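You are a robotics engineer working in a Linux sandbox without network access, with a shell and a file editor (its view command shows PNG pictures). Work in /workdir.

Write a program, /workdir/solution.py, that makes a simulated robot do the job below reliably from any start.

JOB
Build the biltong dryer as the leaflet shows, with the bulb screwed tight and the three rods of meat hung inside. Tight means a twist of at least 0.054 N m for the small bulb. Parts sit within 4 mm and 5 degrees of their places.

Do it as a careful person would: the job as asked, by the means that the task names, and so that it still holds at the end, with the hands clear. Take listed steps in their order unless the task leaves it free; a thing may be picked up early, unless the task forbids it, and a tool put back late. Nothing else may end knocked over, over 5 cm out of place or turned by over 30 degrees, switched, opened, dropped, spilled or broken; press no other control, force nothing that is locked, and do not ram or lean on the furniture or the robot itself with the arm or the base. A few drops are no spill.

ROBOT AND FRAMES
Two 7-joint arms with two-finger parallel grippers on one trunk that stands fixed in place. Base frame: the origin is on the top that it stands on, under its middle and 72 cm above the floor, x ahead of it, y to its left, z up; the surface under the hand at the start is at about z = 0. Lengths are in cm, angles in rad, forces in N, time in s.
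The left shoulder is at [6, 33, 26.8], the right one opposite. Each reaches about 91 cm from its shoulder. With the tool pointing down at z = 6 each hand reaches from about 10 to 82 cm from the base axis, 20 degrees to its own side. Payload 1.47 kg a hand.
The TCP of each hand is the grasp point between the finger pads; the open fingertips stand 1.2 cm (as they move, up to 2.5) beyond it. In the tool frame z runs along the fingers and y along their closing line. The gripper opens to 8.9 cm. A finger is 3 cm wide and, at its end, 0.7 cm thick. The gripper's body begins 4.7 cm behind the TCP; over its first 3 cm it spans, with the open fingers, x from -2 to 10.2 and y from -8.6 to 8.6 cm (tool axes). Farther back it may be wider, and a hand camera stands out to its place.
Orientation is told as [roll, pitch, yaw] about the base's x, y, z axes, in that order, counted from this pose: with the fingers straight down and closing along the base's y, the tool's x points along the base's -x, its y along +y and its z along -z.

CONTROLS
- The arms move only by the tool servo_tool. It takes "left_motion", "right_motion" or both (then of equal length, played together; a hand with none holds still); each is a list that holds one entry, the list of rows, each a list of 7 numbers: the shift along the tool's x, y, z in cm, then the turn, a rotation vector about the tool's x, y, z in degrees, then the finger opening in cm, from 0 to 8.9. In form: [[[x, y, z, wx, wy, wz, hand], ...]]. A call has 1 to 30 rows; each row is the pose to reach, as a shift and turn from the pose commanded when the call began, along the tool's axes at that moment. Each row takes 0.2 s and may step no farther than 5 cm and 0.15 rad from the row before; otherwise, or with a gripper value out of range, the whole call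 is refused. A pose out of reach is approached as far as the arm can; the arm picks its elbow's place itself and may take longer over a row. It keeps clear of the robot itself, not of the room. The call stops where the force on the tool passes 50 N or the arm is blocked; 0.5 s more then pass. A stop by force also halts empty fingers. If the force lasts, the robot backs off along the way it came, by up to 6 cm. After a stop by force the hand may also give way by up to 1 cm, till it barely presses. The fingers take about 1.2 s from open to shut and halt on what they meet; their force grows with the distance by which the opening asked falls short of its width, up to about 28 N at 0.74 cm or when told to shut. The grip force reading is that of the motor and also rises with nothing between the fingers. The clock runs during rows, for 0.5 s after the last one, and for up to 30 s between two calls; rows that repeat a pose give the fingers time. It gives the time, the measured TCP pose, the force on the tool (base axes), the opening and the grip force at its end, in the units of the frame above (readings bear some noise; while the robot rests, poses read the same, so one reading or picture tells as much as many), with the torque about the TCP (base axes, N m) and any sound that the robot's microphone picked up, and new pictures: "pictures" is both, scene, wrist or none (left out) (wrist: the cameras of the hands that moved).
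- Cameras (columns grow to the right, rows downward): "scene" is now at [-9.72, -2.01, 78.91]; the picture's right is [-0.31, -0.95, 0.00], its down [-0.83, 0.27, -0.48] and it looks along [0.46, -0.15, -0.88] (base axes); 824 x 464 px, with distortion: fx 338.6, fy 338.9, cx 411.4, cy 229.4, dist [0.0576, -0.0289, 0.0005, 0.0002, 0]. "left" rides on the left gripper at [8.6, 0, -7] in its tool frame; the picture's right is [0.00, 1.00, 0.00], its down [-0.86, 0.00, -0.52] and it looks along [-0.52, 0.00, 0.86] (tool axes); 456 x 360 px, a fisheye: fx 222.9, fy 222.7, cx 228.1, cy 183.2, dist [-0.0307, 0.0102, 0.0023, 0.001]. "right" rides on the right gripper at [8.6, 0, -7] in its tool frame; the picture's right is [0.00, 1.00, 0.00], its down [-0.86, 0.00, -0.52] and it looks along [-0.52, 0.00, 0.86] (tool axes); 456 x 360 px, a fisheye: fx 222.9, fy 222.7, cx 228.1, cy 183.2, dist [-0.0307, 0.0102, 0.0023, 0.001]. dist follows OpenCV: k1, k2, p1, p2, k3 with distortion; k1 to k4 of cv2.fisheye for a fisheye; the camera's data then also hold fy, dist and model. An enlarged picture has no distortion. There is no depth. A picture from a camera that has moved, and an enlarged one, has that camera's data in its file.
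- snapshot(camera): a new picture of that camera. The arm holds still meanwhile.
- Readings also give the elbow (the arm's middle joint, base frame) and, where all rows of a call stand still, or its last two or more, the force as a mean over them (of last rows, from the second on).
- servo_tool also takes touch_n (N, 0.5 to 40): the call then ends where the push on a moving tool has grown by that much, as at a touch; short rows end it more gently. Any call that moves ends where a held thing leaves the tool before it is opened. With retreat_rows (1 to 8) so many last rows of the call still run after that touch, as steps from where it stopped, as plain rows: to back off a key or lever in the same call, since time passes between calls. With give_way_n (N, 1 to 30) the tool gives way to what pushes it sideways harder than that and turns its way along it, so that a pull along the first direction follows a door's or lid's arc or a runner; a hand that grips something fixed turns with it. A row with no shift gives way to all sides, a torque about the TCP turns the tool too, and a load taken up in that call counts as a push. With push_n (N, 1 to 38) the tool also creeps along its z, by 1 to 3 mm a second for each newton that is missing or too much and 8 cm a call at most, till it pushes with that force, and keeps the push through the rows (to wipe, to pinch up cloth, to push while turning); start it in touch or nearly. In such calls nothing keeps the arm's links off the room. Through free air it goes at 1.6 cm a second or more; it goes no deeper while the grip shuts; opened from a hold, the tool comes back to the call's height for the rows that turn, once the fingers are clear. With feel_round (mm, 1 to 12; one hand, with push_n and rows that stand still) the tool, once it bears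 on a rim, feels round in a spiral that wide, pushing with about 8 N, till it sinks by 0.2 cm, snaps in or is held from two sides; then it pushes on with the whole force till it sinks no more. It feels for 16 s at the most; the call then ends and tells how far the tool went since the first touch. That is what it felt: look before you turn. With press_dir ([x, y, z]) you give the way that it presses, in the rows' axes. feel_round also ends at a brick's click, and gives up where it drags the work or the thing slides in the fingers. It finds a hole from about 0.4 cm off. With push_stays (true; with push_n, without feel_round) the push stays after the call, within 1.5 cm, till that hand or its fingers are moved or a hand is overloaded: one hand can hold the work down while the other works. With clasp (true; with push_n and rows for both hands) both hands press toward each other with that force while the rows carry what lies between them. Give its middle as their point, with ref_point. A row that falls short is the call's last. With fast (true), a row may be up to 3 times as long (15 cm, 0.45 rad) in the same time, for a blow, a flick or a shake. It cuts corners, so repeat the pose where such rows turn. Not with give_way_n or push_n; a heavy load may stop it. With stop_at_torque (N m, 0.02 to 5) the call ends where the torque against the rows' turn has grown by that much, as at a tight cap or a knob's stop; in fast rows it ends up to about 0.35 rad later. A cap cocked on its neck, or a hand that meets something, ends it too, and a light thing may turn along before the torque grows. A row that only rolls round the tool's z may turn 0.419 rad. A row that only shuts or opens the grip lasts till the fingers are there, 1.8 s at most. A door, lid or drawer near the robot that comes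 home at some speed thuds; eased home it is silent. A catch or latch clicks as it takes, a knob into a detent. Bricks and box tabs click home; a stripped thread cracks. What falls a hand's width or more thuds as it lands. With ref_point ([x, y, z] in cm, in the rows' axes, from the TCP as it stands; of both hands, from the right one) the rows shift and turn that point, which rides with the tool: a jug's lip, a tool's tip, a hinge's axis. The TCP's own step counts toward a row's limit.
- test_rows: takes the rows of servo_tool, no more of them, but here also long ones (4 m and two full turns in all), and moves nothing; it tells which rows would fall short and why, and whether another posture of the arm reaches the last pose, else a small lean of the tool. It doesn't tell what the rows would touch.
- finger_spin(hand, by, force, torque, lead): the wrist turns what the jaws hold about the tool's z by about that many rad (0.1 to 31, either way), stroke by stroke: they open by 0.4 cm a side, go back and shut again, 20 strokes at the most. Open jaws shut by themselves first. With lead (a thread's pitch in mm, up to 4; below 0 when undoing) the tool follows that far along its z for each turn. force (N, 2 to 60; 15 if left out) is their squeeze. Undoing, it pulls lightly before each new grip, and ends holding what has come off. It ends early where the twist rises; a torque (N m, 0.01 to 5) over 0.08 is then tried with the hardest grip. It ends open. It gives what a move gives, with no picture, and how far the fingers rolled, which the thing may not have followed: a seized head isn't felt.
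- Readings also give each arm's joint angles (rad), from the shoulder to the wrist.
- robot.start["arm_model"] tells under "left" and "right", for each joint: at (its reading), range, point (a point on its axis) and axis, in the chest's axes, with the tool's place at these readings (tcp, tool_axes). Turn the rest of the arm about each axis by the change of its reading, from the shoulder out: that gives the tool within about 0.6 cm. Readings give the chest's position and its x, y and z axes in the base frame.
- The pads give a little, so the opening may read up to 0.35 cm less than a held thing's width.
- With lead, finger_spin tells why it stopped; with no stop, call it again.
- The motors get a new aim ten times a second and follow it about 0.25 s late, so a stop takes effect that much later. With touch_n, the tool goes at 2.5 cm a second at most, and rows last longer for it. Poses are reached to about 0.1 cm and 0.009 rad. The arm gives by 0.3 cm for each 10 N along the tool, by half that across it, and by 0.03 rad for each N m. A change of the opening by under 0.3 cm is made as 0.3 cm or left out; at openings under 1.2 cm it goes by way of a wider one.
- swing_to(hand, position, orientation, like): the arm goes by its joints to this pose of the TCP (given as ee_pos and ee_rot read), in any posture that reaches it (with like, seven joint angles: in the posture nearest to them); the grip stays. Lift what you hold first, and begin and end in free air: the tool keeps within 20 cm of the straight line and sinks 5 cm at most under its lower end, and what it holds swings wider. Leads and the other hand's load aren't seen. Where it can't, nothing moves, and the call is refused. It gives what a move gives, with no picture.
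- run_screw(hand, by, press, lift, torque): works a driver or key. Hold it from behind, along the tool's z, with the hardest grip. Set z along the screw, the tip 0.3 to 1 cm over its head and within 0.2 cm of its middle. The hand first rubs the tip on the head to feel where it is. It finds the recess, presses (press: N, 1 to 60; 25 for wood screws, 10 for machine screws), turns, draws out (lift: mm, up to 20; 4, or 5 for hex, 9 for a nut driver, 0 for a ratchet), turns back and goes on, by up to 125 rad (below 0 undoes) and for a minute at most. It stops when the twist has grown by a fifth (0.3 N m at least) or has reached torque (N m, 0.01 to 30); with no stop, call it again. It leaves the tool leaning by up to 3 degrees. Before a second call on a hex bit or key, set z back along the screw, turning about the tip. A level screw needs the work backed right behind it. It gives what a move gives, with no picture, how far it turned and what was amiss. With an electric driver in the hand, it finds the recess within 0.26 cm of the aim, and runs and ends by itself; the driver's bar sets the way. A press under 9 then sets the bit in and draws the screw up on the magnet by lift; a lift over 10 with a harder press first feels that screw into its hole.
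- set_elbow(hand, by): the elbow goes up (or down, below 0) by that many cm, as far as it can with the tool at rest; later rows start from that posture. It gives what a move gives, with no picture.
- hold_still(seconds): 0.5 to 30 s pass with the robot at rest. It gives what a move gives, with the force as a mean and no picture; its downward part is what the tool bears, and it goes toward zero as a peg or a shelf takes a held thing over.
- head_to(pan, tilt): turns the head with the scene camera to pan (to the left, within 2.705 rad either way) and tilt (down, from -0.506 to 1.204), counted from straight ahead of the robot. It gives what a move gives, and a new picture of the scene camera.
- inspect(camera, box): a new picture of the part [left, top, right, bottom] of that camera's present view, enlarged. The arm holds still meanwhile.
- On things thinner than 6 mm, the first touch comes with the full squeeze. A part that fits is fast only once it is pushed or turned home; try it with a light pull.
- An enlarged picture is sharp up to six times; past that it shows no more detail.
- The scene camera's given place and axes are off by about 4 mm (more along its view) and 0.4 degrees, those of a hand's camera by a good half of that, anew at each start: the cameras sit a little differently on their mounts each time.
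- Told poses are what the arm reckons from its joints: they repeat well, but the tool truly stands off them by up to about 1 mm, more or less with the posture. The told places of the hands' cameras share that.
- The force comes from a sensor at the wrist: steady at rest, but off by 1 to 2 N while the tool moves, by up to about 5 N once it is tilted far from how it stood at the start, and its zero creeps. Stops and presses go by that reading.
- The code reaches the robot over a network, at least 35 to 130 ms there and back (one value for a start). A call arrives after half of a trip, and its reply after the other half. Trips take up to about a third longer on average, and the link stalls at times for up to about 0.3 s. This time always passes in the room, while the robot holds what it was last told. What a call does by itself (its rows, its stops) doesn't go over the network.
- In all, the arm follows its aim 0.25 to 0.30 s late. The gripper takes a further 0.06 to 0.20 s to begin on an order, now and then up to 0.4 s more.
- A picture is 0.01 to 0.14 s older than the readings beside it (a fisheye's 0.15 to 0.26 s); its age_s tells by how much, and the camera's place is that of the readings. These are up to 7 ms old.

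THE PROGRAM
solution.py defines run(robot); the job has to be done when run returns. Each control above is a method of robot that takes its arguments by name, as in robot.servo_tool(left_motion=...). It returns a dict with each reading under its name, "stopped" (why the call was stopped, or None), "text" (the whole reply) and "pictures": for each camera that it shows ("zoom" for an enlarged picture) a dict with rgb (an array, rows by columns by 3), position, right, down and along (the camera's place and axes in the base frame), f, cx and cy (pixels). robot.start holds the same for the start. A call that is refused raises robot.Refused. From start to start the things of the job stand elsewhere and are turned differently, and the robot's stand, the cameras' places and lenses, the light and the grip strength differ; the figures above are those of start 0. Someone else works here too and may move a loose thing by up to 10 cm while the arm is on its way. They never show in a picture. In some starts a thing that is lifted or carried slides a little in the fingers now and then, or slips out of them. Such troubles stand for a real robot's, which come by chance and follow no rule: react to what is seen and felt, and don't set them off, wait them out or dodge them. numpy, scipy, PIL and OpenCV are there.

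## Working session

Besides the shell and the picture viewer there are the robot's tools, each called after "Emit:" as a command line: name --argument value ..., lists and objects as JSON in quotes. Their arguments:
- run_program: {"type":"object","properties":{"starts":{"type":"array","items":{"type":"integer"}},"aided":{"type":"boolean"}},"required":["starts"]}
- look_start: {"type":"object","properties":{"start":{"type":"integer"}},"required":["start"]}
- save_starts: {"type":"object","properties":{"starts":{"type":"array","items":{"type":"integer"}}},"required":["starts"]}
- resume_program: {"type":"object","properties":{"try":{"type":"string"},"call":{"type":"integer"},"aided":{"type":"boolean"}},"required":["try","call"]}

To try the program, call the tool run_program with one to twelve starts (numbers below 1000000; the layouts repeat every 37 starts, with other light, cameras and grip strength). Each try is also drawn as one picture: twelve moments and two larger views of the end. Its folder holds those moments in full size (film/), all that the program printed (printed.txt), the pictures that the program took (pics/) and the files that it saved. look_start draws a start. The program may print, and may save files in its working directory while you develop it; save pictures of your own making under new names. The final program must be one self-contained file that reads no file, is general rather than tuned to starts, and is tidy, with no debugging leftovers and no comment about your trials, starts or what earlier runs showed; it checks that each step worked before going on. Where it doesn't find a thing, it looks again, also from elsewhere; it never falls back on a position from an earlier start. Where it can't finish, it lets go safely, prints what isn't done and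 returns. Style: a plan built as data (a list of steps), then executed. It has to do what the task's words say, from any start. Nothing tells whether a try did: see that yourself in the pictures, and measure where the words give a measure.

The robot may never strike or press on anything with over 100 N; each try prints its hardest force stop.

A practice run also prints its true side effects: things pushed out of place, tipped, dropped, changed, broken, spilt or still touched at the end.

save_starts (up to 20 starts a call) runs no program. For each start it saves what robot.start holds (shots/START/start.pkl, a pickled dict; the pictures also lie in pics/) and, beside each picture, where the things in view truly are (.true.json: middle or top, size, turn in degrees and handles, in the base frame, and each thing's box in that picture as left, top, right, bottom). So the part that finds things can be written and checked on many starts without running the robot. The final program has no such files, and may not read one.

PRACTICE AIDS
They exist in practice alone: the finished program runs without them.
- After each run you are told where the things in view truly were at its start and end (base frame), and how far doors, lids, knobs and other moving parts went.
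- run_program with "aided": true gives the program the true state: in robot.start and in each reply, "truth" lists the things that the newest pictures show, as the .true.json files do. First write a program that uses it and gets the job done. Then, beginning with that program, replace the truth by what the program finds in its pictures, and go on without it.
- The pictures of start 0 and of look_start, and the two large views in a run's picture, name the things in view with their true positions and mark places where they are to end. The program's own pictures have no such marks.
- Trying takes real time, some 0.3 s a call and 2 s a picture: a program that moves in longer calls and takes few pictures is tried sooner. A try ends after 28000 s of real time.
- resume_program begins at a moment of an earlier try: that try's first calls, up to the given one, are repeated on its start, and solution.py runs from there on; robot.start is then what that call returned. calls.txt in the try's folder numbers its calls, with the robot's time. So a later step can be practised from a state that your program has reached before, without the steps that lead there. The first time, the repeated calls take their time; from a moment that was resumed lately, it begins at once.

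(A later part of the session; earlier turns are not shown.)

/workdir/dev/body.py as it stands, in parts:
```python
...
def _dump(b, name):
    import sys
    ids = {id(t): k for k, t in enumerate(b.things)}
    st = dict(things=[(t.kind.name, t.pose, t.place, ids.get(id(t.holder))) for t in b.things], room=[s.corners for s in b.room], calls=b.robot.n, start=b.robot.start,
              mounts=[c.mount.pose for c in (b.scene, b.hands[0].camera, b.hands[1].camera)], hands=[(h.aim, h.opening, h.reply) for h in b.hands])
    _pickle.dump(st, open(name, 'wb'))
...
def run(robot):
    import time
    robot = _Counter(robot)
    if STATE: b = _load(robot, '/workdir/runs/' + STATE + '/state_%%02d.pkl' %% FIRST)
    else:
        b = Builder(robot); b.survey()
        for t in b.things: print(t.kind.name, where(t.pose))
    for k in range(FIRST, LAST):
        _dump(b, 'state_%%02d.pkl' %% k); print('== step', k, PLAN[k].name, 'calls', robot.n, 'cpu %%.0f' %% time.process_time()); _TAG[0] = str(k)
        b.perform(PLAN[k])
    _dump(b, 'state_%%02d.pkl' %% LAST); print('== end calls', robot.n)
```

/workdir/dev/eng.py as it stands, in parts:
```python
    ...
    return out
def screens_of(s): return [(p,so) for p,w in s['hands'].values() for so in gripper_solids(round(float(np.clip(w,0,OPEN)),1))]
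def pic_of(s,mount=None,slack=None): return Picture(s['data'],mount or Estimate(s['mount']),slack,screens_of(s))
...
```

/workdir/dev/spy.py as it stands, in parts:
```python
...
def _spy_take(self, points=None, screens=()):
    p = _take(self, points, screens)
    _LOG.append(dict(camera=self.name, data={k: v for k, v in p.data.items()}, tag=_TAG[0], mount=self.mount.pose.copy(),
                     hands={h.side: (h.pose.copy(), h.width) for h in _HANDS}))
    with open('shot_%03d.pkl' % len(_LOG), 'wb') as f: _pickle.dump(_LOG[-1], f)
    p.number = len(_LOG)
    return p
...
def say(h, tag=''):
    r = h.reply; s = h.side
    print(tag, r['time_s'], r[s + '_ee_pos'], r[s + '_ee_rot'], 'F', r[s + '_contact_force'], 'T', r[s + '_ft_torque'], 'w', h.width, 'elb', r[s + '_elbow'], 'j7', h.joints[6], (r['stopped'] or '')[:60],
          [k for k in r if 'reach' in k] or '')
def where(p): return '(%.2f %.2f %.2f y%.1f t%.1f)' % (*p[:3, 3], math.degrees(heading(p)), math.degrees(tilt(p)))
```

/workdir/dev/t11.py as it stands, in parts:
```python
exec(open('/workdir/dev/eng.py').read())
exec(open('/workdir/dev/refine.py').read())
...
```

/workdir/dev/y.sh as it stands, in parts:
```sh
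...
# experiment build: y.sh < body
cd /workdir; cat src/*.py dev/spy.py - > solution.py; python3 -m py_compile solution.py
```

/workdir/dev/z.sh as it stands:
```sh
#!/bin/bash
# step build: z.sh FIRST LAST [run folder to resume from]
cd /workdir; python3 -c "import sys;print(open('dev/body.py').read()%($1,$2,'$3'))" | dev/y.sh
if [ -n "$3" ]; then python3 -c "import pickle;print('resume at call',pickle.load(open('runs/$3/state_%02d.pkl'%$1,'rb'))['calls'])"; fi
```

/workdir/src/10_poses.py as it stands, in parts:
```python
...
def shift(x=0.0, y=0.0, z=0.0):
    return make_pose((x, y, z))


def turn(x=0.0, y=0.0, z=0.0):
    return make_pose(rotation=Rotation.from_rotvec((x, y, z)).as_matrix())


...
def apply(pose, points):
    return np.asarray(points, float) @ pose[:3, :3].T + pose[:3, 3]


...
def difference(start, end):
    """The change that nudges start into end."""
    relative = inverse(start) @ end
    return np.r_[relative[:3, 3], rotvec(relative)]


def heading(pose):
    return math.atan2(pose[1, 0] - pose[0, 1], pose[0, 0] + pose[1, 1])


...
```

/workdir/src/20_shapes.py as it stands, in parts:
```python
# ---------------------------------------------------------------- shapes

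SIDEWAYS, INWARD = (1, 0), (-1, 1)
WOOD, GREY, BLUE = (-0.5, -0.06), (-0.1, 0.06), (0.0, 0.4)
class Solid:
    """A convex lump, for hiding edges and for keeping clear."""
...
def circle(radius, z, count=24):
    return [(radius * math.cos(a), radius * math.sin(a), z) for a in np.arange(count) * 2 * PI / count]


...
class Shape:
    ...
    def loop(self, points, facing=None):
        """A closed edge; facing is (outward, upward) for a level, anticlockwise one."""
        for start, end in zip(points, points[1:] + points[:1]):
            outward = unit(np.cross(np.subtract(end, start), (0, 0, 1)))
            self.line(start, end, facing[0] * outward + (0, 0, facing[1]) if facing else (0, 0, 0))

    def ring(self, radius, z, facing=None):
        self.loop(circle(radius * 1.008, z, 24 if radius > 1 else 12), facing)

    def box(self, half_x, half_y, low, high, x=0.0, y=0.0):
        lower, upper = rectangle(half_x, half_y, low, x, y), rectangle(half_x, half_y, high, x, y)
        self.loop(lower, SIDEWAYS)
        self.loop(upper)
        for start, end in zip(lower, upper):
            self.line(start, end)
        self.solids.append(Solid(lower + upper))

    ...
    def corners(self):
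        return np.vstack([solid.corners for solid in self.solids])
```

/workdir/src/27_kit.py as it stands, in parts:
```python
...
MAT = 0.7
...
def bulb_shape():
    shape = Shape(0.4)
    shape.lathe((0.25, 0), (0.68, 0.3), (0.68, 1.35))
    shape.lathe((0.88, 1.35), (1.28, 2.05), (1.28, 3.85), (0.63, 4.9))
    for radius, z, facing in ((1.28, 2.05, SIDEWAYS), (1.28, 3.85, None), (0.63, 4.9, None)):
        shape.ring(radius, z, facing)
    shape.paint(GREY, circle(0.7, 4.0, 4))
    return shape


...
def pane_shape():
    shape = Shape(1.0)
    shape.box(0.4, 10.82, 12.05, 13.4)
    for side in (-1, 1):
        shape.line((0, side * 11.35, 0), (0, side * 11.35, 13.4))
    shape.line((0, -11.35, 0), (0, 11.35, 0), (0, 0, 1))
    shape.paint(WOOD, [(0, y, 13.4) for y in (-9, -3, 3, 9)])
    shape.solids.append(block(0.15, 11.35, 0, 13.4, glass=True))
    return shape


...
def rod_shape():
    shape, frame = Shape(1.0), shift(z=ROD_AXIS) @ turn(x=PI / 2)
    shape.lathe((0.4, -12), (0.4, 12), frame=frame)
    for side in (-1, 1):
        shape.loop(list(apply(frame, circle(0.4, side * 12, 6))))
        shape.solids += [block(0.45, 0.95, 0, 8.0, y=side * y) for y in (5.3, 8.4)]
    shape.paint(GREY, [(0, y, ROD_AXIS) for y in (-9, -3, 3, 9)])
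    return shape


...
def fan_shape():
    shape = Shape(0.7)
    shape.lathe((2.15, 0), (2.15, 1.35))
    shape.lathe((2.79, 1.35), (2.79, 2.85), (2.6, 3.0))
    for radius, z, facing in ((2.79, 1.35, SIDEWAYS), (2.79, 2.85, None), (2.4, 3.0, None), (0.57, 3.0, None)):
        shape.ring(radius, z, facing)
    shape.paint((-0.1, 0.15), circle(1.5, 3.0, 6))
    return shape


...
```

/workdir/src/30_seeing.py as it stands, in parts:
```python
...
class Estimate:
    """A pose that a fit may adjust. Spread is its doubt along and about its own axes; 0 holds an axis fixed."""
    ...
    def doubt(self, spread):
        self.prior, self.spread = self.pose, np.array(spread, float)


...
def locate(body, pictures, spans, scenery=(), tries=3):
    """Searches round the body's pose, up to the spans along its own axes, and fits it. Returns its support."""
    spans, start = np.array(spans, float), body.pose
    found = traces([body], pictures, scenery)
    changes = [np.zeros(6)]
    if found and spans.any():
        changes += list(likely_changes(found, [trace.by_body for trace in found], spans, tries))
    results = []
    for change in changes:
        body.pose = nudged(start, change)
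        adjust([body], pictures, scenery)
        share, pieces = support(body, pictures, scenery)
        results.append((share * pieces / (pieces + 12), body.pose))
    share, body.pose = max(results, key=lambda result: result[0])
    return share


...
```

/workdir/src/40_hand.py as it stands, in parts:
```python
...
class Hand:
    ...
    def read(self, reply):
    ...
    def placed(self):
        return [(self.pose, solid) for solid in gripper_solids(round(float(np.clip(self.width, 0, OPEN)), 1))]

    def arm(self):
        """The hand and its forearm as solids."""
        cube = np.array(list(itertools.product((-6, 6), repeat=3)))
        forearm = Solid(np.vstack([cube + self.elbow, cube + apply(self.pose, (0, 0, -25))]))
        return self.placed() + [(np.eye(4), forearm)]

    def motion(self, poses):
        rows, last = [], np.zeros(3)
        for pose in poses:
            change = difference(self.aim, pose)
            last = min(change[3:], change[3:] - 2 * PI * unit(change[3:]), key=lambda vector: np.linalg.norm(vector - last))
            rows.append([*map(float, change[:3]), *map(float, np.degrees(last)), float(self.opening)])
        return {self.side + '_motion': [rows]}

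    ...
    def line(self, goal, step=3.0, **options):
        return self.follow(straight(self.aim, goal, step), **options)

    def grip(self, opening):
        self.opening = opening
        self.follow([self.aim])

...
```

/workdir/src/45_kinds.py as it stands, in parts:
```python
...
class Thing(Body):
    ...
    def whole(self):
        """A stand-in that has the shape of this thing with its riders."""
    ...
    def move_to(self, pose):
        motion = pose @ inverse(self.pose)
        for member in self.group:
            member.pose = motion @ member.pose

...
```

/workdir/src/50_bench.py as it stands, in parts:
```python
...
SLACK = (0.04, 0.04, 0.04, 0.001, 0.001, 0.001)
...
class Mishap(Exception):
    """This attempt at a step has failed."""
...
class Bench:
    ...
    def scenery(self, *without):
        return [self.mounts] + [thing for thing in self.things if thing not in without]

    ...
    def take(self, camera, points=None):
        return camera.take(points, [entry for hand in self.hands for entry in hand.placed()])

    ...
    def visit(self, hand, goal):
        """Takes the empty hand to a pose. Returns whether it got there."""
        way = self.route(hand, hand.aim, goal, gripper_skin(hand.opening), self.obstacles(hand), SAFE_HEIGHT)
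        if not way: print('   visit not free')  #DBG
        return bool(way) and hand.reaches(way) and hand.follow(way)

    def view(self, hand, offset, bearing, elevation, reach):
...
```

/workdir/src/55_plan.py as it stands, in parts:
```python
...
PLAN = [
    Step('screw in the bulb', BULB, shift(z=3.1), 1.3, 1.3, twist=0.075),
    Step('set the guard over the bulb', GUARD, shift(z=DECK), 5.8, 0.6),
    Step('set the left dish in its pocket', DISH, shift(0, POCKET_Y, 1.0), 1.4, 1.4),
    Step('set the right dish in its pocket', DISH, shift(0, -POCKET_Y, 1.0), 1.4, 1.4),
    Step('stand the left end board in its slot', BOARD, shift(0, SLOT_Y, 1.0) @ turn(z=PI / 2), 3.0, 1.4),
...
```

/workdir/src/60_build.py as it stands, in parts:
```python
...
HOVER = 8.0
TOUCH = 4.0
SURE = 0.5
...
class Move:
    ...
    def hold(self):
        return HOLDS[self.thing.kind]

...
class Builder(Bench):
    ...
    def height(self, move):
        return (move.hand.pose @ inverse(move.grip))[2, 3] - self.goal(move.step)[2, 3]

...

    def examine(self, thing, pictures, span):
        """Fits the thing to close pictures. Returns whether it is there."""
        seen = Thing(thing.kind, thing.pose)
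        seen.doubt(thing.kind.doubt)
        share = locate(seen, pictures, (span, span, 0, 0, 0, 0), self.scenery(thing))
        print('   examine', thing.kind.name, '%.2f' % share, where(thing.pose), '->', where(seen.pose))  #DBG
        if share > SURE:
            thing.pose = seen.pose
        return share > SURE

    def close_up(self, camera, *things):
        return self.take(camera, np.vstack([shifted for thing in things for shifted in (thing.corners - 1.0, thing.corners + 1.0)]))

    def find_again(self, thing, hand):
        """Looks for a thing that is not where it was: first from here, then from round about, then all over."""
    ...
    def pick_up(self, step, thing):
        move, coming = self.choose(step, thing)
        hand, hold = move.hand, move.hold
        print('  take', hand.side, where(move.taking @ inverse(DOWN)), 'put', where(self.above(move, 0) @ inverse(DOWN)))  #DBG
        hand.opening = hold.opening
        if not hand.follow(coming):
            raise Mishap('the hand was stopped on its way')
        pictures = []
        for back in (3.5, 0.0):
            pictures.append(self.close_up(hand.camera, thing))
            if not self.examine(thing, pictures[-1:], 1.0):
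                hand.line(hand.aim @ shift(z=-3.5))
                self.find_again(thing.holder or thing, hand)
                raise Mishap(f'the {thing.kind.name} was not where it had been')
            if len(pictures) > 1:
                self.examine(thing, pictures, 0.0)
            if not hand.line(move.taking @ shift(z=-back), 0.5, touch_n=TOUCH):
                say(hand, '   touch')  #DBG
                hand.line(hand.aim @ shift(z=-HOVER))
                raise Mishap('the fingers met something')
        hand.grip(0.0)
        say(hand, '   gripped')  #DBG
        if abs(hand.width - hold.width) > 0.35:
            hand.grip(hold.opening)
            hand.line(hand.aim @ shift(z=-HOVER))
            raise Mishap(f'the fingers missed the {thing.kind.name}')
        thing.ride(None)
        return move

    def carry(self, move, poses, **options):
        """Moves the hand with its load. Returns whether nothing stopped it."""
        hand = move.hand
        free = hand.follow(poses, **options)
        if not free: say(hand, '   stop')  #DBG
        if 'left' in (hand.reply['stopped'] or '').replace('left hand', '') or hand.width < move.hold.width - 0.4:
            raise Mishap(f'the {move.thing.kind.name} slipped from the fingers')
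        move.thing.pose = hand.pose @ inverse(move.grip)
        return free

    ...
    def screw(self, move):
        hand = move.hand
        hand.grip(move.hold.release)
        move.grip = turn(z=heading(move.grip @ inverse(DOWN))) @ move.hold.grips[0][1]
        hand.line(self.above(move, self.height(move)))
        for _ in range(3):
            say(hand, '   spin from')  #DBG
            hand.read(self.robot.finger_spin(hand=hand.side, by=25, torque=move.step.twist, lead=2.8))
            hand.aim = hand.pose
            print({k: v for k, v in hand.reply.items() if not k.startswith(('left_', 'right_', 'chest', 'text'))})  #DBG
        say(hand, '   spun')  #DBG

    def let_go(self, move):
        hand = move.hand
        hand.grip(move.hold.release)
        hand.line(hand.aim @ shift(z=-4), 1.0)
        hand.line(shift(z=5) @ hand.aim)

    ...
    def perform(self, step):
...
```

View /workdir/pics/a.png

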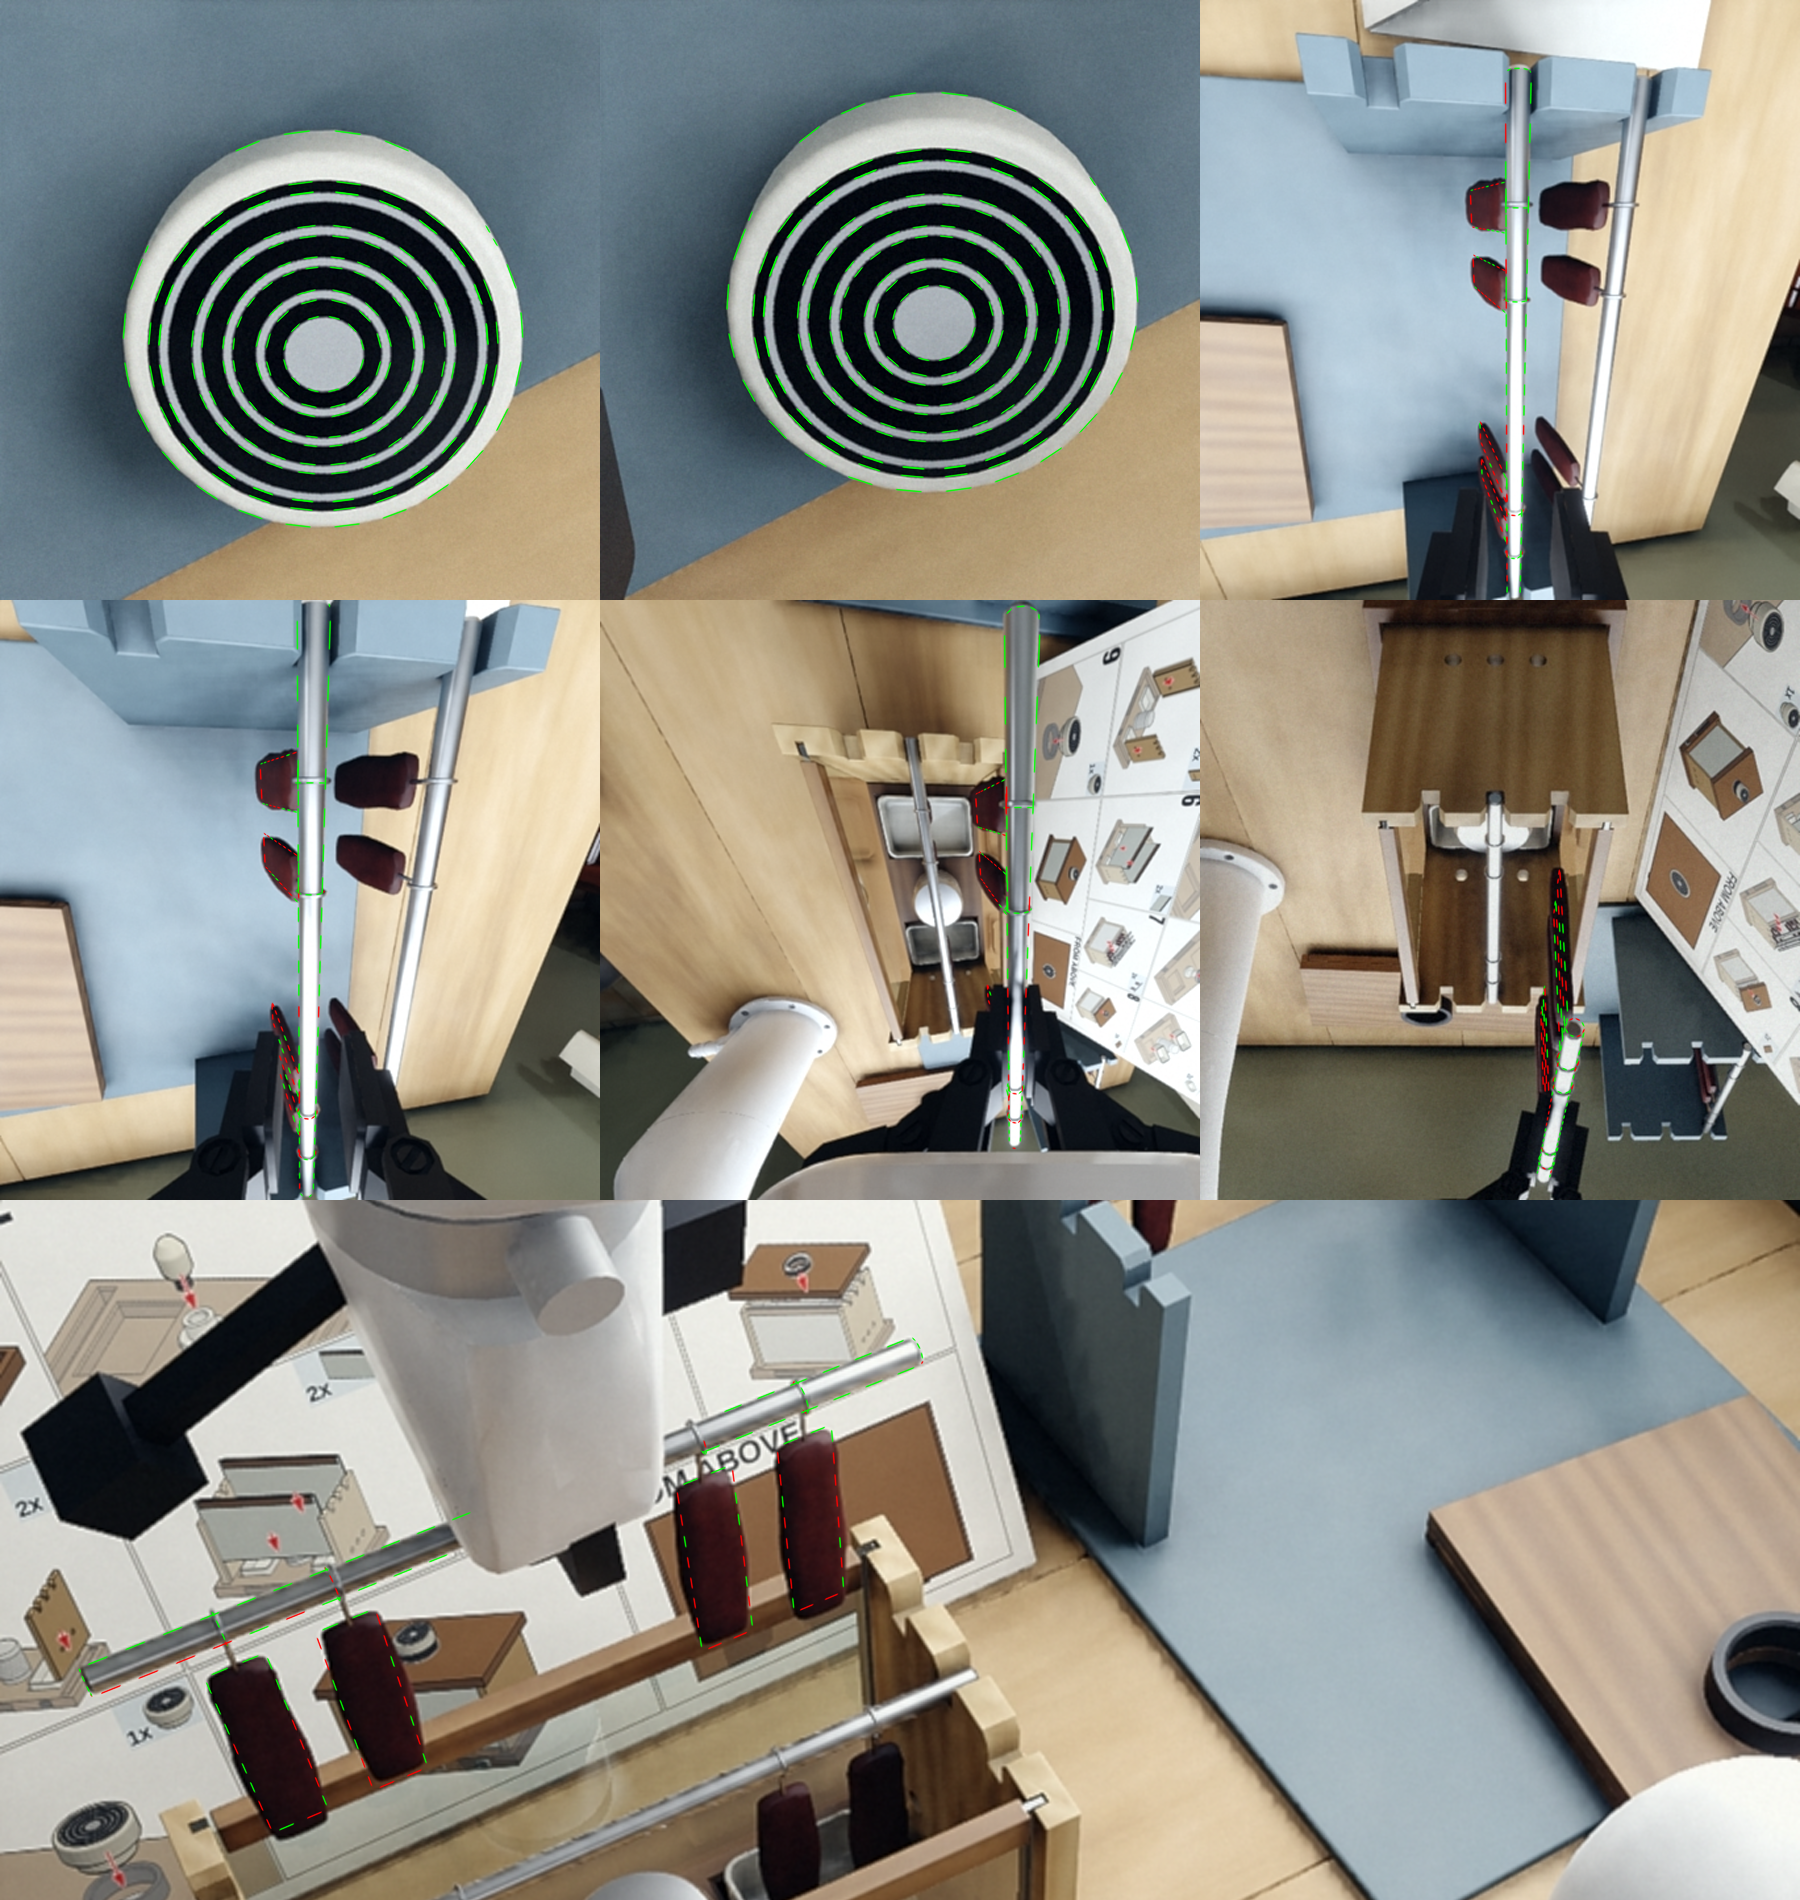

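```bash
cd /workdir && python3 - <<'E'
p='src/27_kit.py'; s=open(p).read()
s=s.replace("((1.28, 2.05, SIDEWAYS), (1.28, 3.85, None), (0.63, 4.9, None))","((1.28, 2.05, SIDEWAYS), (1.28, 3.85, AWAY), (0.63, 4.9, (-1, -0.3)))")
s=s.replace("""    for radius, z, facing in ((2.79, 1.35, SIDEWAYS), (2.79, 2.85, None), (2.4, 3.0, None), (0.57, 3.0, None)):
        shape.ring(radius, z, facing)
""","""    for radius, z, facing in ((2.15, 0, SIDEWAYS), (2.79, 1.35, SIDEWAYS), (2.79, 2.82, AWAY)):
        shape.ring(radius, z, facing)
    for radius in (2.42, 1.83, 1.4, 0.96, 0.57):
        shape.ring(radius, 3.0)
""")
s=s.replace("""        shape.loop(list(apply(frame, circle(0.4, side * 12, 6))))
""","""        for radius, y in ((0.4, 12), (0.5, 8.4), (0.5, 5.3)):
            shape.loop(list(apply(frame, circle(radius, side * y, 8))))
""")
s=s.replace("""    shape.box(0.4, 10.82, 12.05, 13.4)
    for side in (-1, 1):
""","""    shape.box(0.4, 10.82, 12.05, 13.4)
    for side in (-1, 1):
        for x in (-0.4, -0.2, 0.0, 0.2):
            shape.line((x, side * 10.82, 13.4), (x + 0.2, side * 10.82, 13.4))
""")
open(p,'w').write(s)
p='src/20_shapes.py'; s=open(p).read()
s=s.replace("SIDEWAYS, INWARD = (1, 0), (-1, 1)","SIDEWAYS, INWARD, AWAY = (1, 0), (-1, 1), (-1, 0.15)")
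s=s.replace("# ---------------------------------------------------------------- shapes","\n# ---------------------------------------------------------------- shapes")
open(p,'w').write(s)
p='src/30_seeing.py'; s=open(p).read()
s=s.replace("""        results.append((share * pieces / (pieces + 12), body.pose))
    share, body.pose = max(results, key=lambda result: result[0])
""","""        moved = np.abs(difference(start, body.pose))[spans > 0] / spans[spans > 0]
        results.append((share * pieces / (pieces + 12), min(1.0, np.linalg.norm(moved)), body.pose))
    share, _, body.pose = max(results, key=lambda result: result[0] - 0.04 * result[1])
""")
open(p,'w').write(s)
p='src/40_hand.py'; s=open(p).read()
a=s.index("    def arm(self)"); b=s.index("    def motion(")
s=s[:a]+'''    def arm(self):
        """The hand, the forearm and the upper arm as solids."""
        ball = np.array(circle(6, 0, 8) + circle(4, 4.5, 8) + circle(4, -4.5, 8))
        links = [Solid(np.vstack([ball + self.elbow, ball + end])) for end in (apply(self.pose, (0, 0, -28)), (*self.shoulder, 27))]
        return self.placed() + [(np.eye(4), link) for link in links]

'''+s[b:]
open(p,'w').write(s)
p='src/50_bench.py'; s=open(p).read()
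s=s.replace("for entry in hand.placed()])","for entry in hand.arm()])")
open(p,'w').write(s)
p='src/60_build.py'; s=open(p).read()
a=s.index("    def examine(self"); b=s.index("    def close_up(")
s=s[:a]+'''    def examine(self, thing, pictures, span, starts=()):
        """Fits the thing and its riders to close pictures, also from other starts. Returns whether it is there."""
        fits = []
        for start in (thing.pose, *starts):
            seen = thing.whole()
            seen.pose = start
            seen.doubt(thing.kind.doubt)
            fits.append((locate(seen, pictures, (span, span, 0, 0, 0, 0), self.scenery(*thing.group)), seen.pose))
        share, pose = max(fits, key=lambda fit: fit[0])
        print('   examine', thing.kind.name, ' '.join('%.2f' % f[0] for f in fits), where(thing.pose), '->', where(pose), pictures[-1].number)  #DBG
        if share > SURE:
            thing.move_to(pose)
        return share > SURE

    def confirm(self, thing, hand):
        """Looks from over the thing whether it is still there, and where exactly."""
        own, scene = self.close_up(hand.camera, thing), self.close_up(self.scene, thing.holder or thing)
        scene.slack = Estimate(np.eye(4), SLACK)
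        if thing.holder:
            found = self.examine(thing.holder, [self.take(hand.camera), scene], 1.0) and self.examine(thing, [own], 0.3)
        else:
            x, y, _ = apply(thing.pose, (0, 0, thing.shape.corners[:, 2].max()))
            found = self.examine(thing, [scene, own], 1.0, [shift(x, y, z) @ turn(z=heading(thing.pose)) for z in (0, MAT)])
        return found and own

'''+s[b:]
a=s.index("        pictures = []\n        for back in"); b=s.index("        hand.grip(0.0)")
s=s[:a]+'''        first = self.confirm(thing, hand)
        if first and hand.line(move.taking @ shift(z=-3.5), 0.5, touch_n=TOUCH):
            first = self.examine(thing, [first, self.close_up(hand.camera, thing)], 0.3)
        if not first:
            hand.line(move.taking @ shift(z=-HOVER))
            self.find_again(thing.holder or thing, hand)
            raise Mishap(f'the {thing.kind.name} was not where it had been')
        if not hand.line(move.taking, 0.5, touch_n=TOUCH):
            say(hand, '   touch')  #DBG
            hand.line(hand.aim @ shift(z=-HOVER))
            raise Mishap('the fingers met something')
'''+s[b:]
s=s.replace("""        if 'left' in (hand.reply['stopped'] or '').replace('left hand', '') or hand.width < move.hold.width - 0.4:
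""","""        if hand.width < max(0.5 * move.hold.width, move.hold.width - 0.5):
""")
a=s.index("        for _ in range(3):\n            say(hand, '   spin from')"); b=s.index("    def let_go(")
s=s[:a]+'''        for _ in range(5):
            hand.read(self.robot.finger_spin(hand=hand.side, by=25, torque=move.step.twist, lead=2.8))
            hand.aim = hand.pose
            print('   spin', hand.reply['stopped'], hand.reply['fingers rolled'], '%.2f' % self.height(move))  #DBG
            if 'torque asked for' in (hand.reply['stopped'] or '') and hand.reply['fingers rolled'] < 0.3:
                return

'''+s[b:]
open(p,'w').write(s)
p='src/55_plan.py'; s=open(p).read()
s=s.replace("twist=0.075","twist=0.08")
open(p,'w').write(s)
p='dev/spy.py'; s=open(p).read()
s=s.replace("r[s + '_ee_rot'], 'F'","'F'").replace("'elb', r[s + '_elbow'], 'j7', h.joints[6], (r['stopped'] or '')[:60]","(r['stopped'] or '')[-70:]")
s=s.replace("hands={h.side","screens=[(a,b.corners) for a,b in screens], hands={h.side")
s+='''
_out = open('log.txt', 'w')
_print = print
def print(*a, **k):
    _print(*a, **k, file=_out); _out.flush()
    if not str(a[0]).startswith((' ', '==', 'calib')): _print(*a, **k)
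'''
open(p,'w').write(s)
p='dev/eng.py'; s=open(p).read()
s=s.replace("def screens_of(s): return [","def screens_of(s): return [(a,Solid(b)) for a,b in s['screens']] if 'screens' in s else [")
open(p,'w').write(s)
p='dev/body.py'; s=open(p).read()
s=s.replace("print(t.kind.name, where(t.pose))","print(' ',t.kind.name, where(t.pose))")
s=s.replace("        b.perform(PLAN[k])","""        try: b.perform(PLAN[k])
        except GiveUp as e: print('GIVE UP', k, e); return""")
s=s.replace("start=b.robot.start,","start=b.robot.start, told=b.scene.told,").replace("    return b\n","    b.scene.told = st.get('told', b.scene.told)\n    return b\n")
open(p,'w').write(s)
E
dev/z.sh 0 13
```

```text
(no output)
```

Emit:
run_program --starts '[1,2,3,6]'

```text
start 1: the program ran to its end; ended at 644 s after 373 calls; force stops 0; side effects: none; picture: runs/018_start1/film.png
truly, at the start (base frame, cm): dryer base middle [31.0, -13.5, 2.2], turned -90.0 degrees; bulb guard middle [61.7, 23.4, 3.3], turned -132.0 degrees; drip dish middle [26.2, 39.8, 1.7], turned -177.0 degrees; end board middle [48.1, 23.0, 8.1], turned 180.0 degrees; window pane middle [39.5, 23.0, 7.4], turned -90.0 degrees; drip dish middle [27.6, 29.1, 2.0], turned 97.0 degrees; end board middle [52.7, 23.0, 8.1], turned 180.0 degrees; window pane middle [43.7, 23.0, 7.4], turned -90.0 degrees; rod of biltong middle [36.4, -54.1, 8.6], turned -89.0 degrees; rod of biltong middle [40.6, -54.0, 8.6], turned -89.0 degrees; rod of biltong middle [44.8, -53.9, 8.6], turned -89.0 degrees; dryer lid middle [16.5, -60.1, 2.3], turned -23.0 degrees; round fan middle [18.9, 16.8, 1.5], turned 45.0 degrees; small bulb middle [34.1, 19.0, 3.3], turned -90.0 degrees; biltong dryer leaflet middle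 [55.7, -14.8, 13.3], turned -87.0 degrees; panel rack middle [38.5, 23.0, 1.6], turned -90.0 degrees
truly, at the end (base frame, cm): dryer base middle [31.0, -13.5, 2.2], turned -91.0 degrees; bulb guard middle [31.1, -13.5, 5.7], turned -175.0 degrees; drip dish middle [31.1, -20.3, 2.3], turned 89.0 degrees; end board middle [31.3, -2.0, 8.4], turned -91.0 degrees; drip dish middle [31.2, -6.7, 2.3], turned 89.0 degrees; end board middle [31.0, -25.0, 8.4], turned 89.0 degrees; window pane middle [25.7, -13.5, 9.1], turned -91.0 degrees; rod of biltong middle [27.9, -13.4, 10.2], turned -91.0 degrees; dryer lid middle [31.2, -13.5, 16.6], turned 90.0 degrees; round fan middle [31.3, -13.5, 18.3], turned 30.0 degrees; biltong dryer leaflet middle [55.7, -14.8, 13.3], turned -87.0 degrees; rod stand middle [31.3, -54.1, 7.1], turned -89.0 degrees

start 2: the program ran to its end; ended at 662 s after 382 calls; force stops 0; side effects: none; picture: runs/018_start2/film.png
truly, at the start (base frame, cm): dryer base middle [26.0, -8.5, 2.2], turned -90.0 degrees; bulb guard middle [56.9, 26.6, 3.3], turned 130.0 degrees; drip dish middle [22.3, 25.5, 2.0], turned 164.0 degrees; end board middle [43.1, 28.0, 8.1], turned 180.0 degrees; window pane middle [34.5, 28.0, 7.4], turned -90.0 degrees; drip dish middle [25.6, 48.0, 1.3], turned 72.0 degrees; end board middle [47.7, 28.0, 8.1], turned 180.0 degrees; window pane middle [38.7, 28.0, 7.4], turned -90.0 degrees; rod of biltong middle [37.4, -47.9, 8.6], turned -98.0 degrees; rod of biltong middle [41.6, -48.4, 8.6], turned -98.0 degrees; rod of biltong middle [45.7, -49.0, 8.6], turned -98.0 degrees; dryer lid middle [24.3, -46.0, 2.3], turned -98.0 degrees; round fan middle [4.4, 21.6, 1.5], turned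 -60.0 degrees; small bulb middle [29.1, 24.0, 3.3], turned -90.0 degrees; biltong dryer leaflet middle [48.5, -8.5, 13.3], turned -90.0 degrees; panel rack middle [33.5, 28.0, 1.6], turned -90.0 degrees
truly, at the end (base frame, cm): dryer base middle [26.5, -8.1, 2.2], turned -91.0 degrees; bulb guard middle [26.6, -8.0, 5.7], turned 70.0 degrees; drip dish middle [26.5, -14.9, 2.3], turned 89.0 degrees; end board middle [26.7, 3.4, 8.4], turned -91.0 degrees; drip dish middle [26.7, -1.4, 2.3], turned -91.0 degrees; end board middle [26.4, -19.6, 8.4], turned 89.0 degrees; window pane middle [21.1, -8.0, 9.1], turned -91.0 degrees; rod of biltong middle [23.4, -8.0, 10.2], turned -91.0 degrees; dryer lid middle [26.7, -8.1, 16.6], turned -91.0 degrees; round fan middle [26.7, -8.1, 18.3], turned -47.0 degrees; biltong dryer leaflet middle [48.5, -8.5, 13.3], turned -90.0 degrees; rod stand middle [32.5, -47.2, 7.1], turned -98.0 degrees
hang the near rod in its notches: the rod was not where it had been

start 3: the program ran to its end; ended at 267 s after 95 calls; force stops 0; side effects: none; picture: runs/018_start3/film.png
truly, at the start (base frame, cm): dryer base middle [31.0, -13.5, 2.2], turned -90.0 degrees; bulb guard middle [11.3, 20.9, 3.3], turned -50.0 degrees; drip dish middle [23.9, 37.5, 1.9], turned 76.0 degrees; end board middle [48.1, 23.0, 8.1], turned 180.0 degrees; window pane middle [39.5, 23.0, 7.4], turned -90.0 degrees; drip dish middle [27.3, 25.0, 2.0], turned -90.0 degrees; end board middle [52.7, 23.0, 8.1], turned 180.0 degrees; window pane middle [43.7, 23.0, 7.4], turned -90.0 degrees; rod of biltong middle [42.3, -54.1, 8.6], turned -81.0 degrees; rod of biltong middle [46.5, -53.5, 8.6], turned -81.0 degrees;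 rod of biltong middle [50.6, -52.8, 8.6], turned -81.0 degrees; dryer lid middle [29.3, -56.2, 2.3], turned -81.0 degrees; round fan middle [25.5, 16.0, 2.2], turned -90.0 degrees; small bulb middle [34.1, 19.0, 3.3], turned -90.0 degrees; biltong dryer leaflet middle [54.0, -15.0, 13.3], turned -87.0 degrees; panel rack middle [38.5, 23.0, 1.6], turned -90.0 degrees
truly, at the end (base frame, cm): dryer base middle [31.0, -13.5, 2.2], turned -90.0 degrees; bulb guard middle [8.4, 11.5, 3.3], turned -50.0 degrees; drip dish middle [23.9, 37.5, 1.9], turned 76.0 degrees; end board middle [48.1, 23.0, 8.1], turned 180.0 degrees; window pane middle [39.5, 23.0, 7.4], turned -90.0 degrees; drip dish middle [27.3, 25.0, 2.0], turned -90.0 degrees; end board middle [52.7, 23.0, 8.1], turned 180.0 degrees; window pane middle [43.7, 23.0, 7.4], turned -90.0 degrees; rod of biltong middle [42.3, -54.1, 8.6], turned -81.0 degrees; rod of biltong middle [46.5, -53.5, 8.6], turned -81.0 degrees; rod of biltong middle [50.6, -52.8, 8.6], turned -81.0 degrees; dryer lid middle [29.3, -56.2, 2.3], turned -81.0 degrees; round fan middle [25.5, 16.0, 2.2], turned -90.0 degrees; small bulb middle [31.2, -13.5, 5.5], turned -102.0 degrees; rod stand middle [37.4, -54.9, 7.1], turned -81.0 degrees; panel rack middle [38.5, 23.0, 1.6], turned -90.0 degrees
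set the guard over the bulb: the guard was not where it had been
GIVE UP 1 neither hand can take the guard to its place

start 6: the program ran to its end; ended at 455 s after 219 calls; force stops 0; side effects: none; picture: runs/018_start6/film.png
truly, at the start (base frame, cm): dryer base middle [26.0, -18.5, 2.2], turned -90.0 degrees; bulb guard middle [28.3, 7.0, 4.0], turned -90.0 degrees; drip dish middle [24.4, 26.8, 2.0], turned 89.0 degrees; end board middle [43.1, 18.0, 8.1], turned 180.0 degrees; window pane middle [34.5, 18.0, 7.4], turned -90.0 degrees; drip dish middle [5.2, 18.5, 1.3], turned 161.0 degrees; end board middle [47.7, 18.0, 8.1], turned 180.0 degrees; window pane middle [38.7, 18.0, 7.4], turned -90.0 degrees; rod of biltong middle [38.5, -56.5, 8.6], turned -94.0 degrees; rod of biltong middle [42.7, -56.8, 8.6], turned -94.0 degrees; rod of biltong middle [46.9, -57.0, 8.6], turned -94.0 degrees; dryer lid middle [21.7, -61.4, 2.3], turned 58.0 degrees; round fan middle [26.4, 36.1, 1.5], turned 124.0 degrees; small bulb middle [29.1, 14.0, 3.3], turned -90.0 degrees; biltong dryer leaflet middle [47.6, -18.5, 13.3], turned -90.0 degrees; panel rack middle [33.5, 18.0, 1.6], turned -90.0 degrees
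truly, at the end (base frame, cm): dryer base middle [26.0, -18.4, 2.2], turned -90.0 degrees; bulb guard middle [26.2, -18.4, 5.7], turned -105.0 degrees; drip dish middle [26.2, -11.8, 2.3], turned -90.0 degrees; end board middle [43.1, 18.0, 8.1], turned 180.0 degrees; window pane middle [34.5, 18.0, 7.4], turned -90.0 degrees; drip dish middle [5.2, 18.5, 1.3], turned 161.0 degrees; end board middle [47.7, 18.0, 8.1], turned 180.0 degrees; window pane middle [38.7, 18.0, 7.4], turned -90.0 degrees; rod of biltong middle [38.5, -56.5, 8.6], turned -94.0 degrees; rod of biltong middle [42.7, -56.8, 8.6], turned -94.0 degrees; rod of biltong middle [46.9, -57.0, 8.6], turned -94.0 degrees; dryer lid middle [21.7, -61.4, 2.3], turned 58.0 degrees; round fan middle [26.4, 36.1, 1.5], turned 124.0 degrees; rod stand middle [33.5, -56.2, 7.1], turned -94.0 degrees; panel rack middle [33.5, 18.0, 1.6], turned -90.0 degrees
set the left dish in its pocket: the dish slipped from the fingers
set the left dish in its pocket: the dish was not where it had been
GIVE UP 3 neither hand can take the dish to its place
```

```bash
cd /workdir; ls runs | tail -5; echo ---3; grep -n "step 1" -A45 runs/018_start3/log.txt | cut -c1-200; echo ---6; grep -n "step 2" -A70 runs/018_start6/log.txt | cut -c1-230
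```

```text
017_start0
018_start1
018_start2
018_start3
018_start6
---3
62:== step 1 set the guard over the bulb calls 70 cpu 48
63-  take left (11.21 20.87 5.85 y119.7 t29.9) put (31.13 -13.48 8.38 y120.1 t29.8)
64-   examine guard 0.83 0.89 0.54 (11.11 20.82 -0.15 y0.0 t1.0) -> (11.24 20.85 -0.15 y0.0 t0.4) 26
65-   examine guard 0.49 (11.24 20.85 -0.15 y0.0 t0.4) -> (11.22 20.81 -0.13 y0.0 t0.2) 28
66-   no reach: ["row 20 (row 20: the arm would meet the robot's body; short by 1.0 cm and 0.0 rad; no clear posture reaches the last pose from here)"]
67-   cand guard 0.36 0.81 (8.30 11.48 -0.17 y-0.0 t0.7)
68-   cand guard 0.07 0.31 (21.85 35.46 0.10 y-0.0 t3.1)
69-   cand guard 0.06 0.40 (23.84 31.19 0.71 y0.0 t2.3)
70-set the guard over the bulb: the guard was not where it had been
71-   option refused False False (8.37 11.46 5.82 y150.0 t15.6)
72-   option refused False False (8.37 11.46 5.82 y150.0 t15.6)
73-   option refused False False (8.37 11.46 5.82 y135.0 t15.5)
74-   option refused False False (8.37 11.46 5.82 y135.0 t15.5)
75-   option refused False False (8.37 11.46 5.82 y-0.0 t0.7)
76-   option refused False False (8.37 11.46 5.82 y15.0 t0.7)
77-   option refused True False (8.37 11.46 5.82 y90.0 t0.7)
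78-   option refused True False (8.37 11.46 5.82 y105.0 t0.7)
79-   option refused False False (8.37 11.46 5.82 y120.0 t0.7)
80-   option refused False False (8.37 11.46 5.82 y165.0 t0.7)
81-   option refused False False (8.37 11.46 5.82 y180.0 t0.7)
82-   option refused False False (8.37 11.46 5.82 y-165.0 t0.7)
83-   option refused False False (8.37 11.46 5.82 y-150.0 t0.7)
84-   option refused False False (8.37 11.46 5.82 y-15.0 t0.7)
85-   option refused False False (8.37 11.46 5.82 y180.0 t0.7)
86-   option refused False False (8.37 11.46 5.82 y-0.0 t0.7)
87-   option refused False False (8.37 11.46 5.82 y15.0 t0.7)
88-   option refused True False (8.37 11.46 5.82 y90.0 t0.7)
89-   option refused True False (8.37 11.46 5.82 y105.0 t0.7)
90-   option refused False False (8.37 11.46 5.82 y120.0 t0.7)
91-   option refused False False (8.37 11.46 5.82 y-15.0 t0.7)
92-   option refused False False (8.37 11.46 5.82 y165.0 t0.7)
93-   option refused False False (8.37 11.46 5.82 y180.0 t0.7)
94-   option refused False False (8.37 11.46 5.82 y-135.0 t0.7)
95-   option refused False False (8.37 11.46 5.82 y-120.0 t0.7)
96-   option refused False False (8.37 11.46 5.82 y-105.0 t0.7)
97-   option refused False False (8.37 11.46 5.82 y-0.0 t0.7)
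98-   option refused False False (8.37 11.46 5.82 y15.0 t0.7)
99-   option refused False False (8.37 11.46 5.82 y-165.0 t0.7)
100-   no reach: ['row 27, 28, 29, 30 (row 27: the arm would meet the other arm; short by 2.8 cm and 0.0 rad; another posture of the arm reaches the last pose)']
101-   option refused True True (8.37 11.46 5.82 y-150.0 t0.7)
102-   no reach: ['row 27, 28, 29, 30 (row 27: the arm would meet the other arm; short by 3.4 cm and 0.0 rad; another posture of the arm reaches the last pose)']
103-   option refused True True (8.37 11.46 5.82 y-90.0 t0.7)
104-   no reach: ['row 26, 27, 28, 29, 30 (row 26: the arm would meet the other arm; short by 2.8 cm and 0.0 rad; another posture of the arm reaches the last pose)']
105-   option refused True True (8.37 11.46 5.82 y-75.0 t0.7)
106-   option refused False False (8.37 11.46 5.82 y-60.0 t0.7)
107-   option refused False False (8.37 11.46 5.82 y-30.0 t0.7)
---6
75:== step 2 set the left dish in its pocket calls 94 cpu 54
76-  take left (24.29 24.34 4.36 y-1.4 t1.3) put (26.16 -8.95 5.12 y-180.0 t0.1)
77-   examine dish 0.70 0.67 0.83 (24.40 27.12 0.32 y-1.4 t1.3) -> (24.46 26.71 0.82 y-1.1 t0.2) 37
78-   examine dish 0.89 (24.46 26.71 0.82 y-1.1 t0.2) -> (24.46 26.71 0.80 y-1.1 t0.0) 39
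79-   gripped 273.2 [24.44, 23.99, 4.91] F [-0.3, -0.1, 0.3] T [0.07, 0.05, 0.03] w 0.32  
80-   stop 278.4 [29.25, 1.27, 13.74] F [-0.1, -0.1, -0.3] T [0.02, 0.01, 0.0] w 0.0 e held thing left the tool; the commanded pose is now the measured one 
81-set the left dish in its pocket: the dish slipped from the fingers
82-  take left (24.40 24.01 4.90 y-1.1 t0.0) put (26.16 -8.95 5.12 y-180.0 t0.1)
83-   examine dish 0.15 0.09 0.14 (24.46 26.71 0.80 y-1.1 t0.0) -> (25.40 27.77 1.01 y-0.0 t1.9) 40
84-   visit not free
85-   visit not free
86-   cand dish 0.46 0.52 (27.13 3.93 0.78 y113.6 t6.4)
87-   cand dish 0.15 0.48 (13.42 72.27 0.37 y88.2 t4.2)
88-   cand dish 0.15 0.50 (-2.62 56.06 -0.62 y88.4 t2.2)
89-set the left dish in its pocket: the dish was not where it had been
90-  take left (29.15 -0.45 4.37 y23.6 t6.4) put (30.56 -11.65 5.13 y90.0 t0.1)
91-   examine dish 0.71 0.58 0.61 (27.13 3.93 0.78 y113.6 t6.4) -> (27.26 3.94 0.55 y112.6 t6.3) 69
92-   examine dish 0.65 (27.26 3.94 0.55 y112.6 t6.3) -> (27.26 3.89 0.68 y113.3 t7.9) 71
93-   gripped 424.1 [29.24, -0.63, 4.14] F [-0.7, -0.4, 0.5] T [0.05, -0.09, -0.01] w 0.27  
94-   sight base 0.85 (26.15 -18.46 0.03 y-0.0 t0.2) held 0.61 [ 0.109 -0.01   0.181  0.01  -0.042  0.006] ['0.69', '0.60', '0.47'] [] 72
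95-   over mouth 430.9 [30.57, -11.52, 7.2] F [0.0, 0.0, -0.3] T [0.03, -0.04, -0.01] w 0.27  
96-     err [-0.007 -0.019 -0.017 -0.002  0.001 -0.   ]
97-   stop 434.6 [30.57, -11.48, 5.01] F [0.6, 0.5, 0.7] T [0.09, 0.09, -0.07] w 0.32 ommanded pose now lies on the row's line, as far along as the tool got 
98-   lowered to -0.26
99-   examine dish 0.74 (26.15 -11.65 1.01 y180.0 t0.2) -> (26.22 -11.77 1.03 y-180.0 t0.1) 77
100-   placed [-0.066  0.12   0.017 -0.     0.001  0.001]
101-== step 3 set the right dish in its pocket calls 207 cpu 67
102-   option refused False False (3.53 14.56 4.01 y-19.9 t15.0)
103-   option refused True False (3.53 14.56 4.01 y160.1 t15.0)
104-   option refused True False (3.53 14.56 4.01 y160.1 t15.0)
105-   option refused False False (2.50 19.62 4.04 y70.0 t15.1)
106-   no reach: ['row 26, 27, 28, 29, 30 (row 26: the arm would meet the other arm; short by 3.0 cm and 0.0 rad; another posture of the arm reaches the last pose)']
107-   option refused True True (3.53 14.56 4.01 y-20.0 t0.2)
108-   no reach: ['row 26, 27, 28, 29, 30 (row 26: the arm would meet the other arm; short by 3.0 cm and 0.0 rad; another posture of the arm reaches the last pose)']
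109-   option refused True True (3.53 14.56 4.01 y160.0 t0.2)
110-   no reach: ['row 4, 5, 6, 7, 8, 9, 10, 11, 12, 13, 14, 15, 16, 17, 18, 19, 20, 21, 22, 23, 24, 25, 26, 27, 28, 29, 30 (row 4: the arm is stretched; short by 2.1 
111-   option refused True True (7.57 17.78 4.02 y-110.0 t0.2)
112-   no reach: ['row 15, 16, 17, 18, 19, 20, 21, 22, 23, 24, 25, 26, 27, 28, 29, 30 (row 15: joint 1 at its end (1 is at the shoulder); short by 1.2 cm and 0.07 rad;
113-   option refused True True (2.50 19.62 4.04 y70.0 t0.2)
114-   no reach: ['row 26, 27, 28, 29, 30 (row 26: the arm would meet the other arm; short by 3.5 cm and 0.0 rad; another posture of the arm reaches the last pose)']
115-   option refused True True (3.53 14.56 4.01 y-19.9 t15.0)
116-   no reach: ['row 26, 27, 28, 29, 30 (row 26: the arm would meet the other arm; short by 3.5 cm and 0.0 rad; another posture of the arm reaches the last pose)']
117-   option refused True True (3.53 14.56 4.01 y160.1 t15.0)
118-   option refused True False (3.53 14.56 4.01 y-20.0 t14.8)
119-   option refused True False (3.53 14.56 4.01 y160.0 t14.8)
120-   option refused True False (3.53 14.56 4.01 y160.0 t14.8)
121-   option refused True False (3.53 14.56 4.01 y-20.0 t14.8)
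122-   option refused True False (6.54 22.83 4.05 y160.1 t15.0)
123-   option refused True False (6.54 22.83 4.05 y-19.9 t15.0)
124-   no reach: ['row 4, 5, 6, 7, 8, 9, 10, 11, 12, 13, 14, 15, 16, 17, 18, 19, 20, 21, 22, 23, 24, 25, 26, 27, 28, 29, 30 (row 4: the arm is stretched; short by 1.4 
125-   option refused True True (6.54 22.83 4.05 y160.1 t15.0)
126-   no reach: ['row 4, 5, 6, 7, 8, 9, 10, 11, 12, 13, 14, 15, 16, 17, 18, 19, 20, 21, 22, 23, 24, 25, 26, 27, 28, 29, 30 (row 4: the arm is stretched; short by 1.4 
127-   option refused True True (6.54 22.83 4.05 y-19.9 t15.0)
128-   option refused False False (2.50 19.62 4.04 y70.0 t15.1)
129-GIVE UP 3 neither hand can take the dish to its place
```

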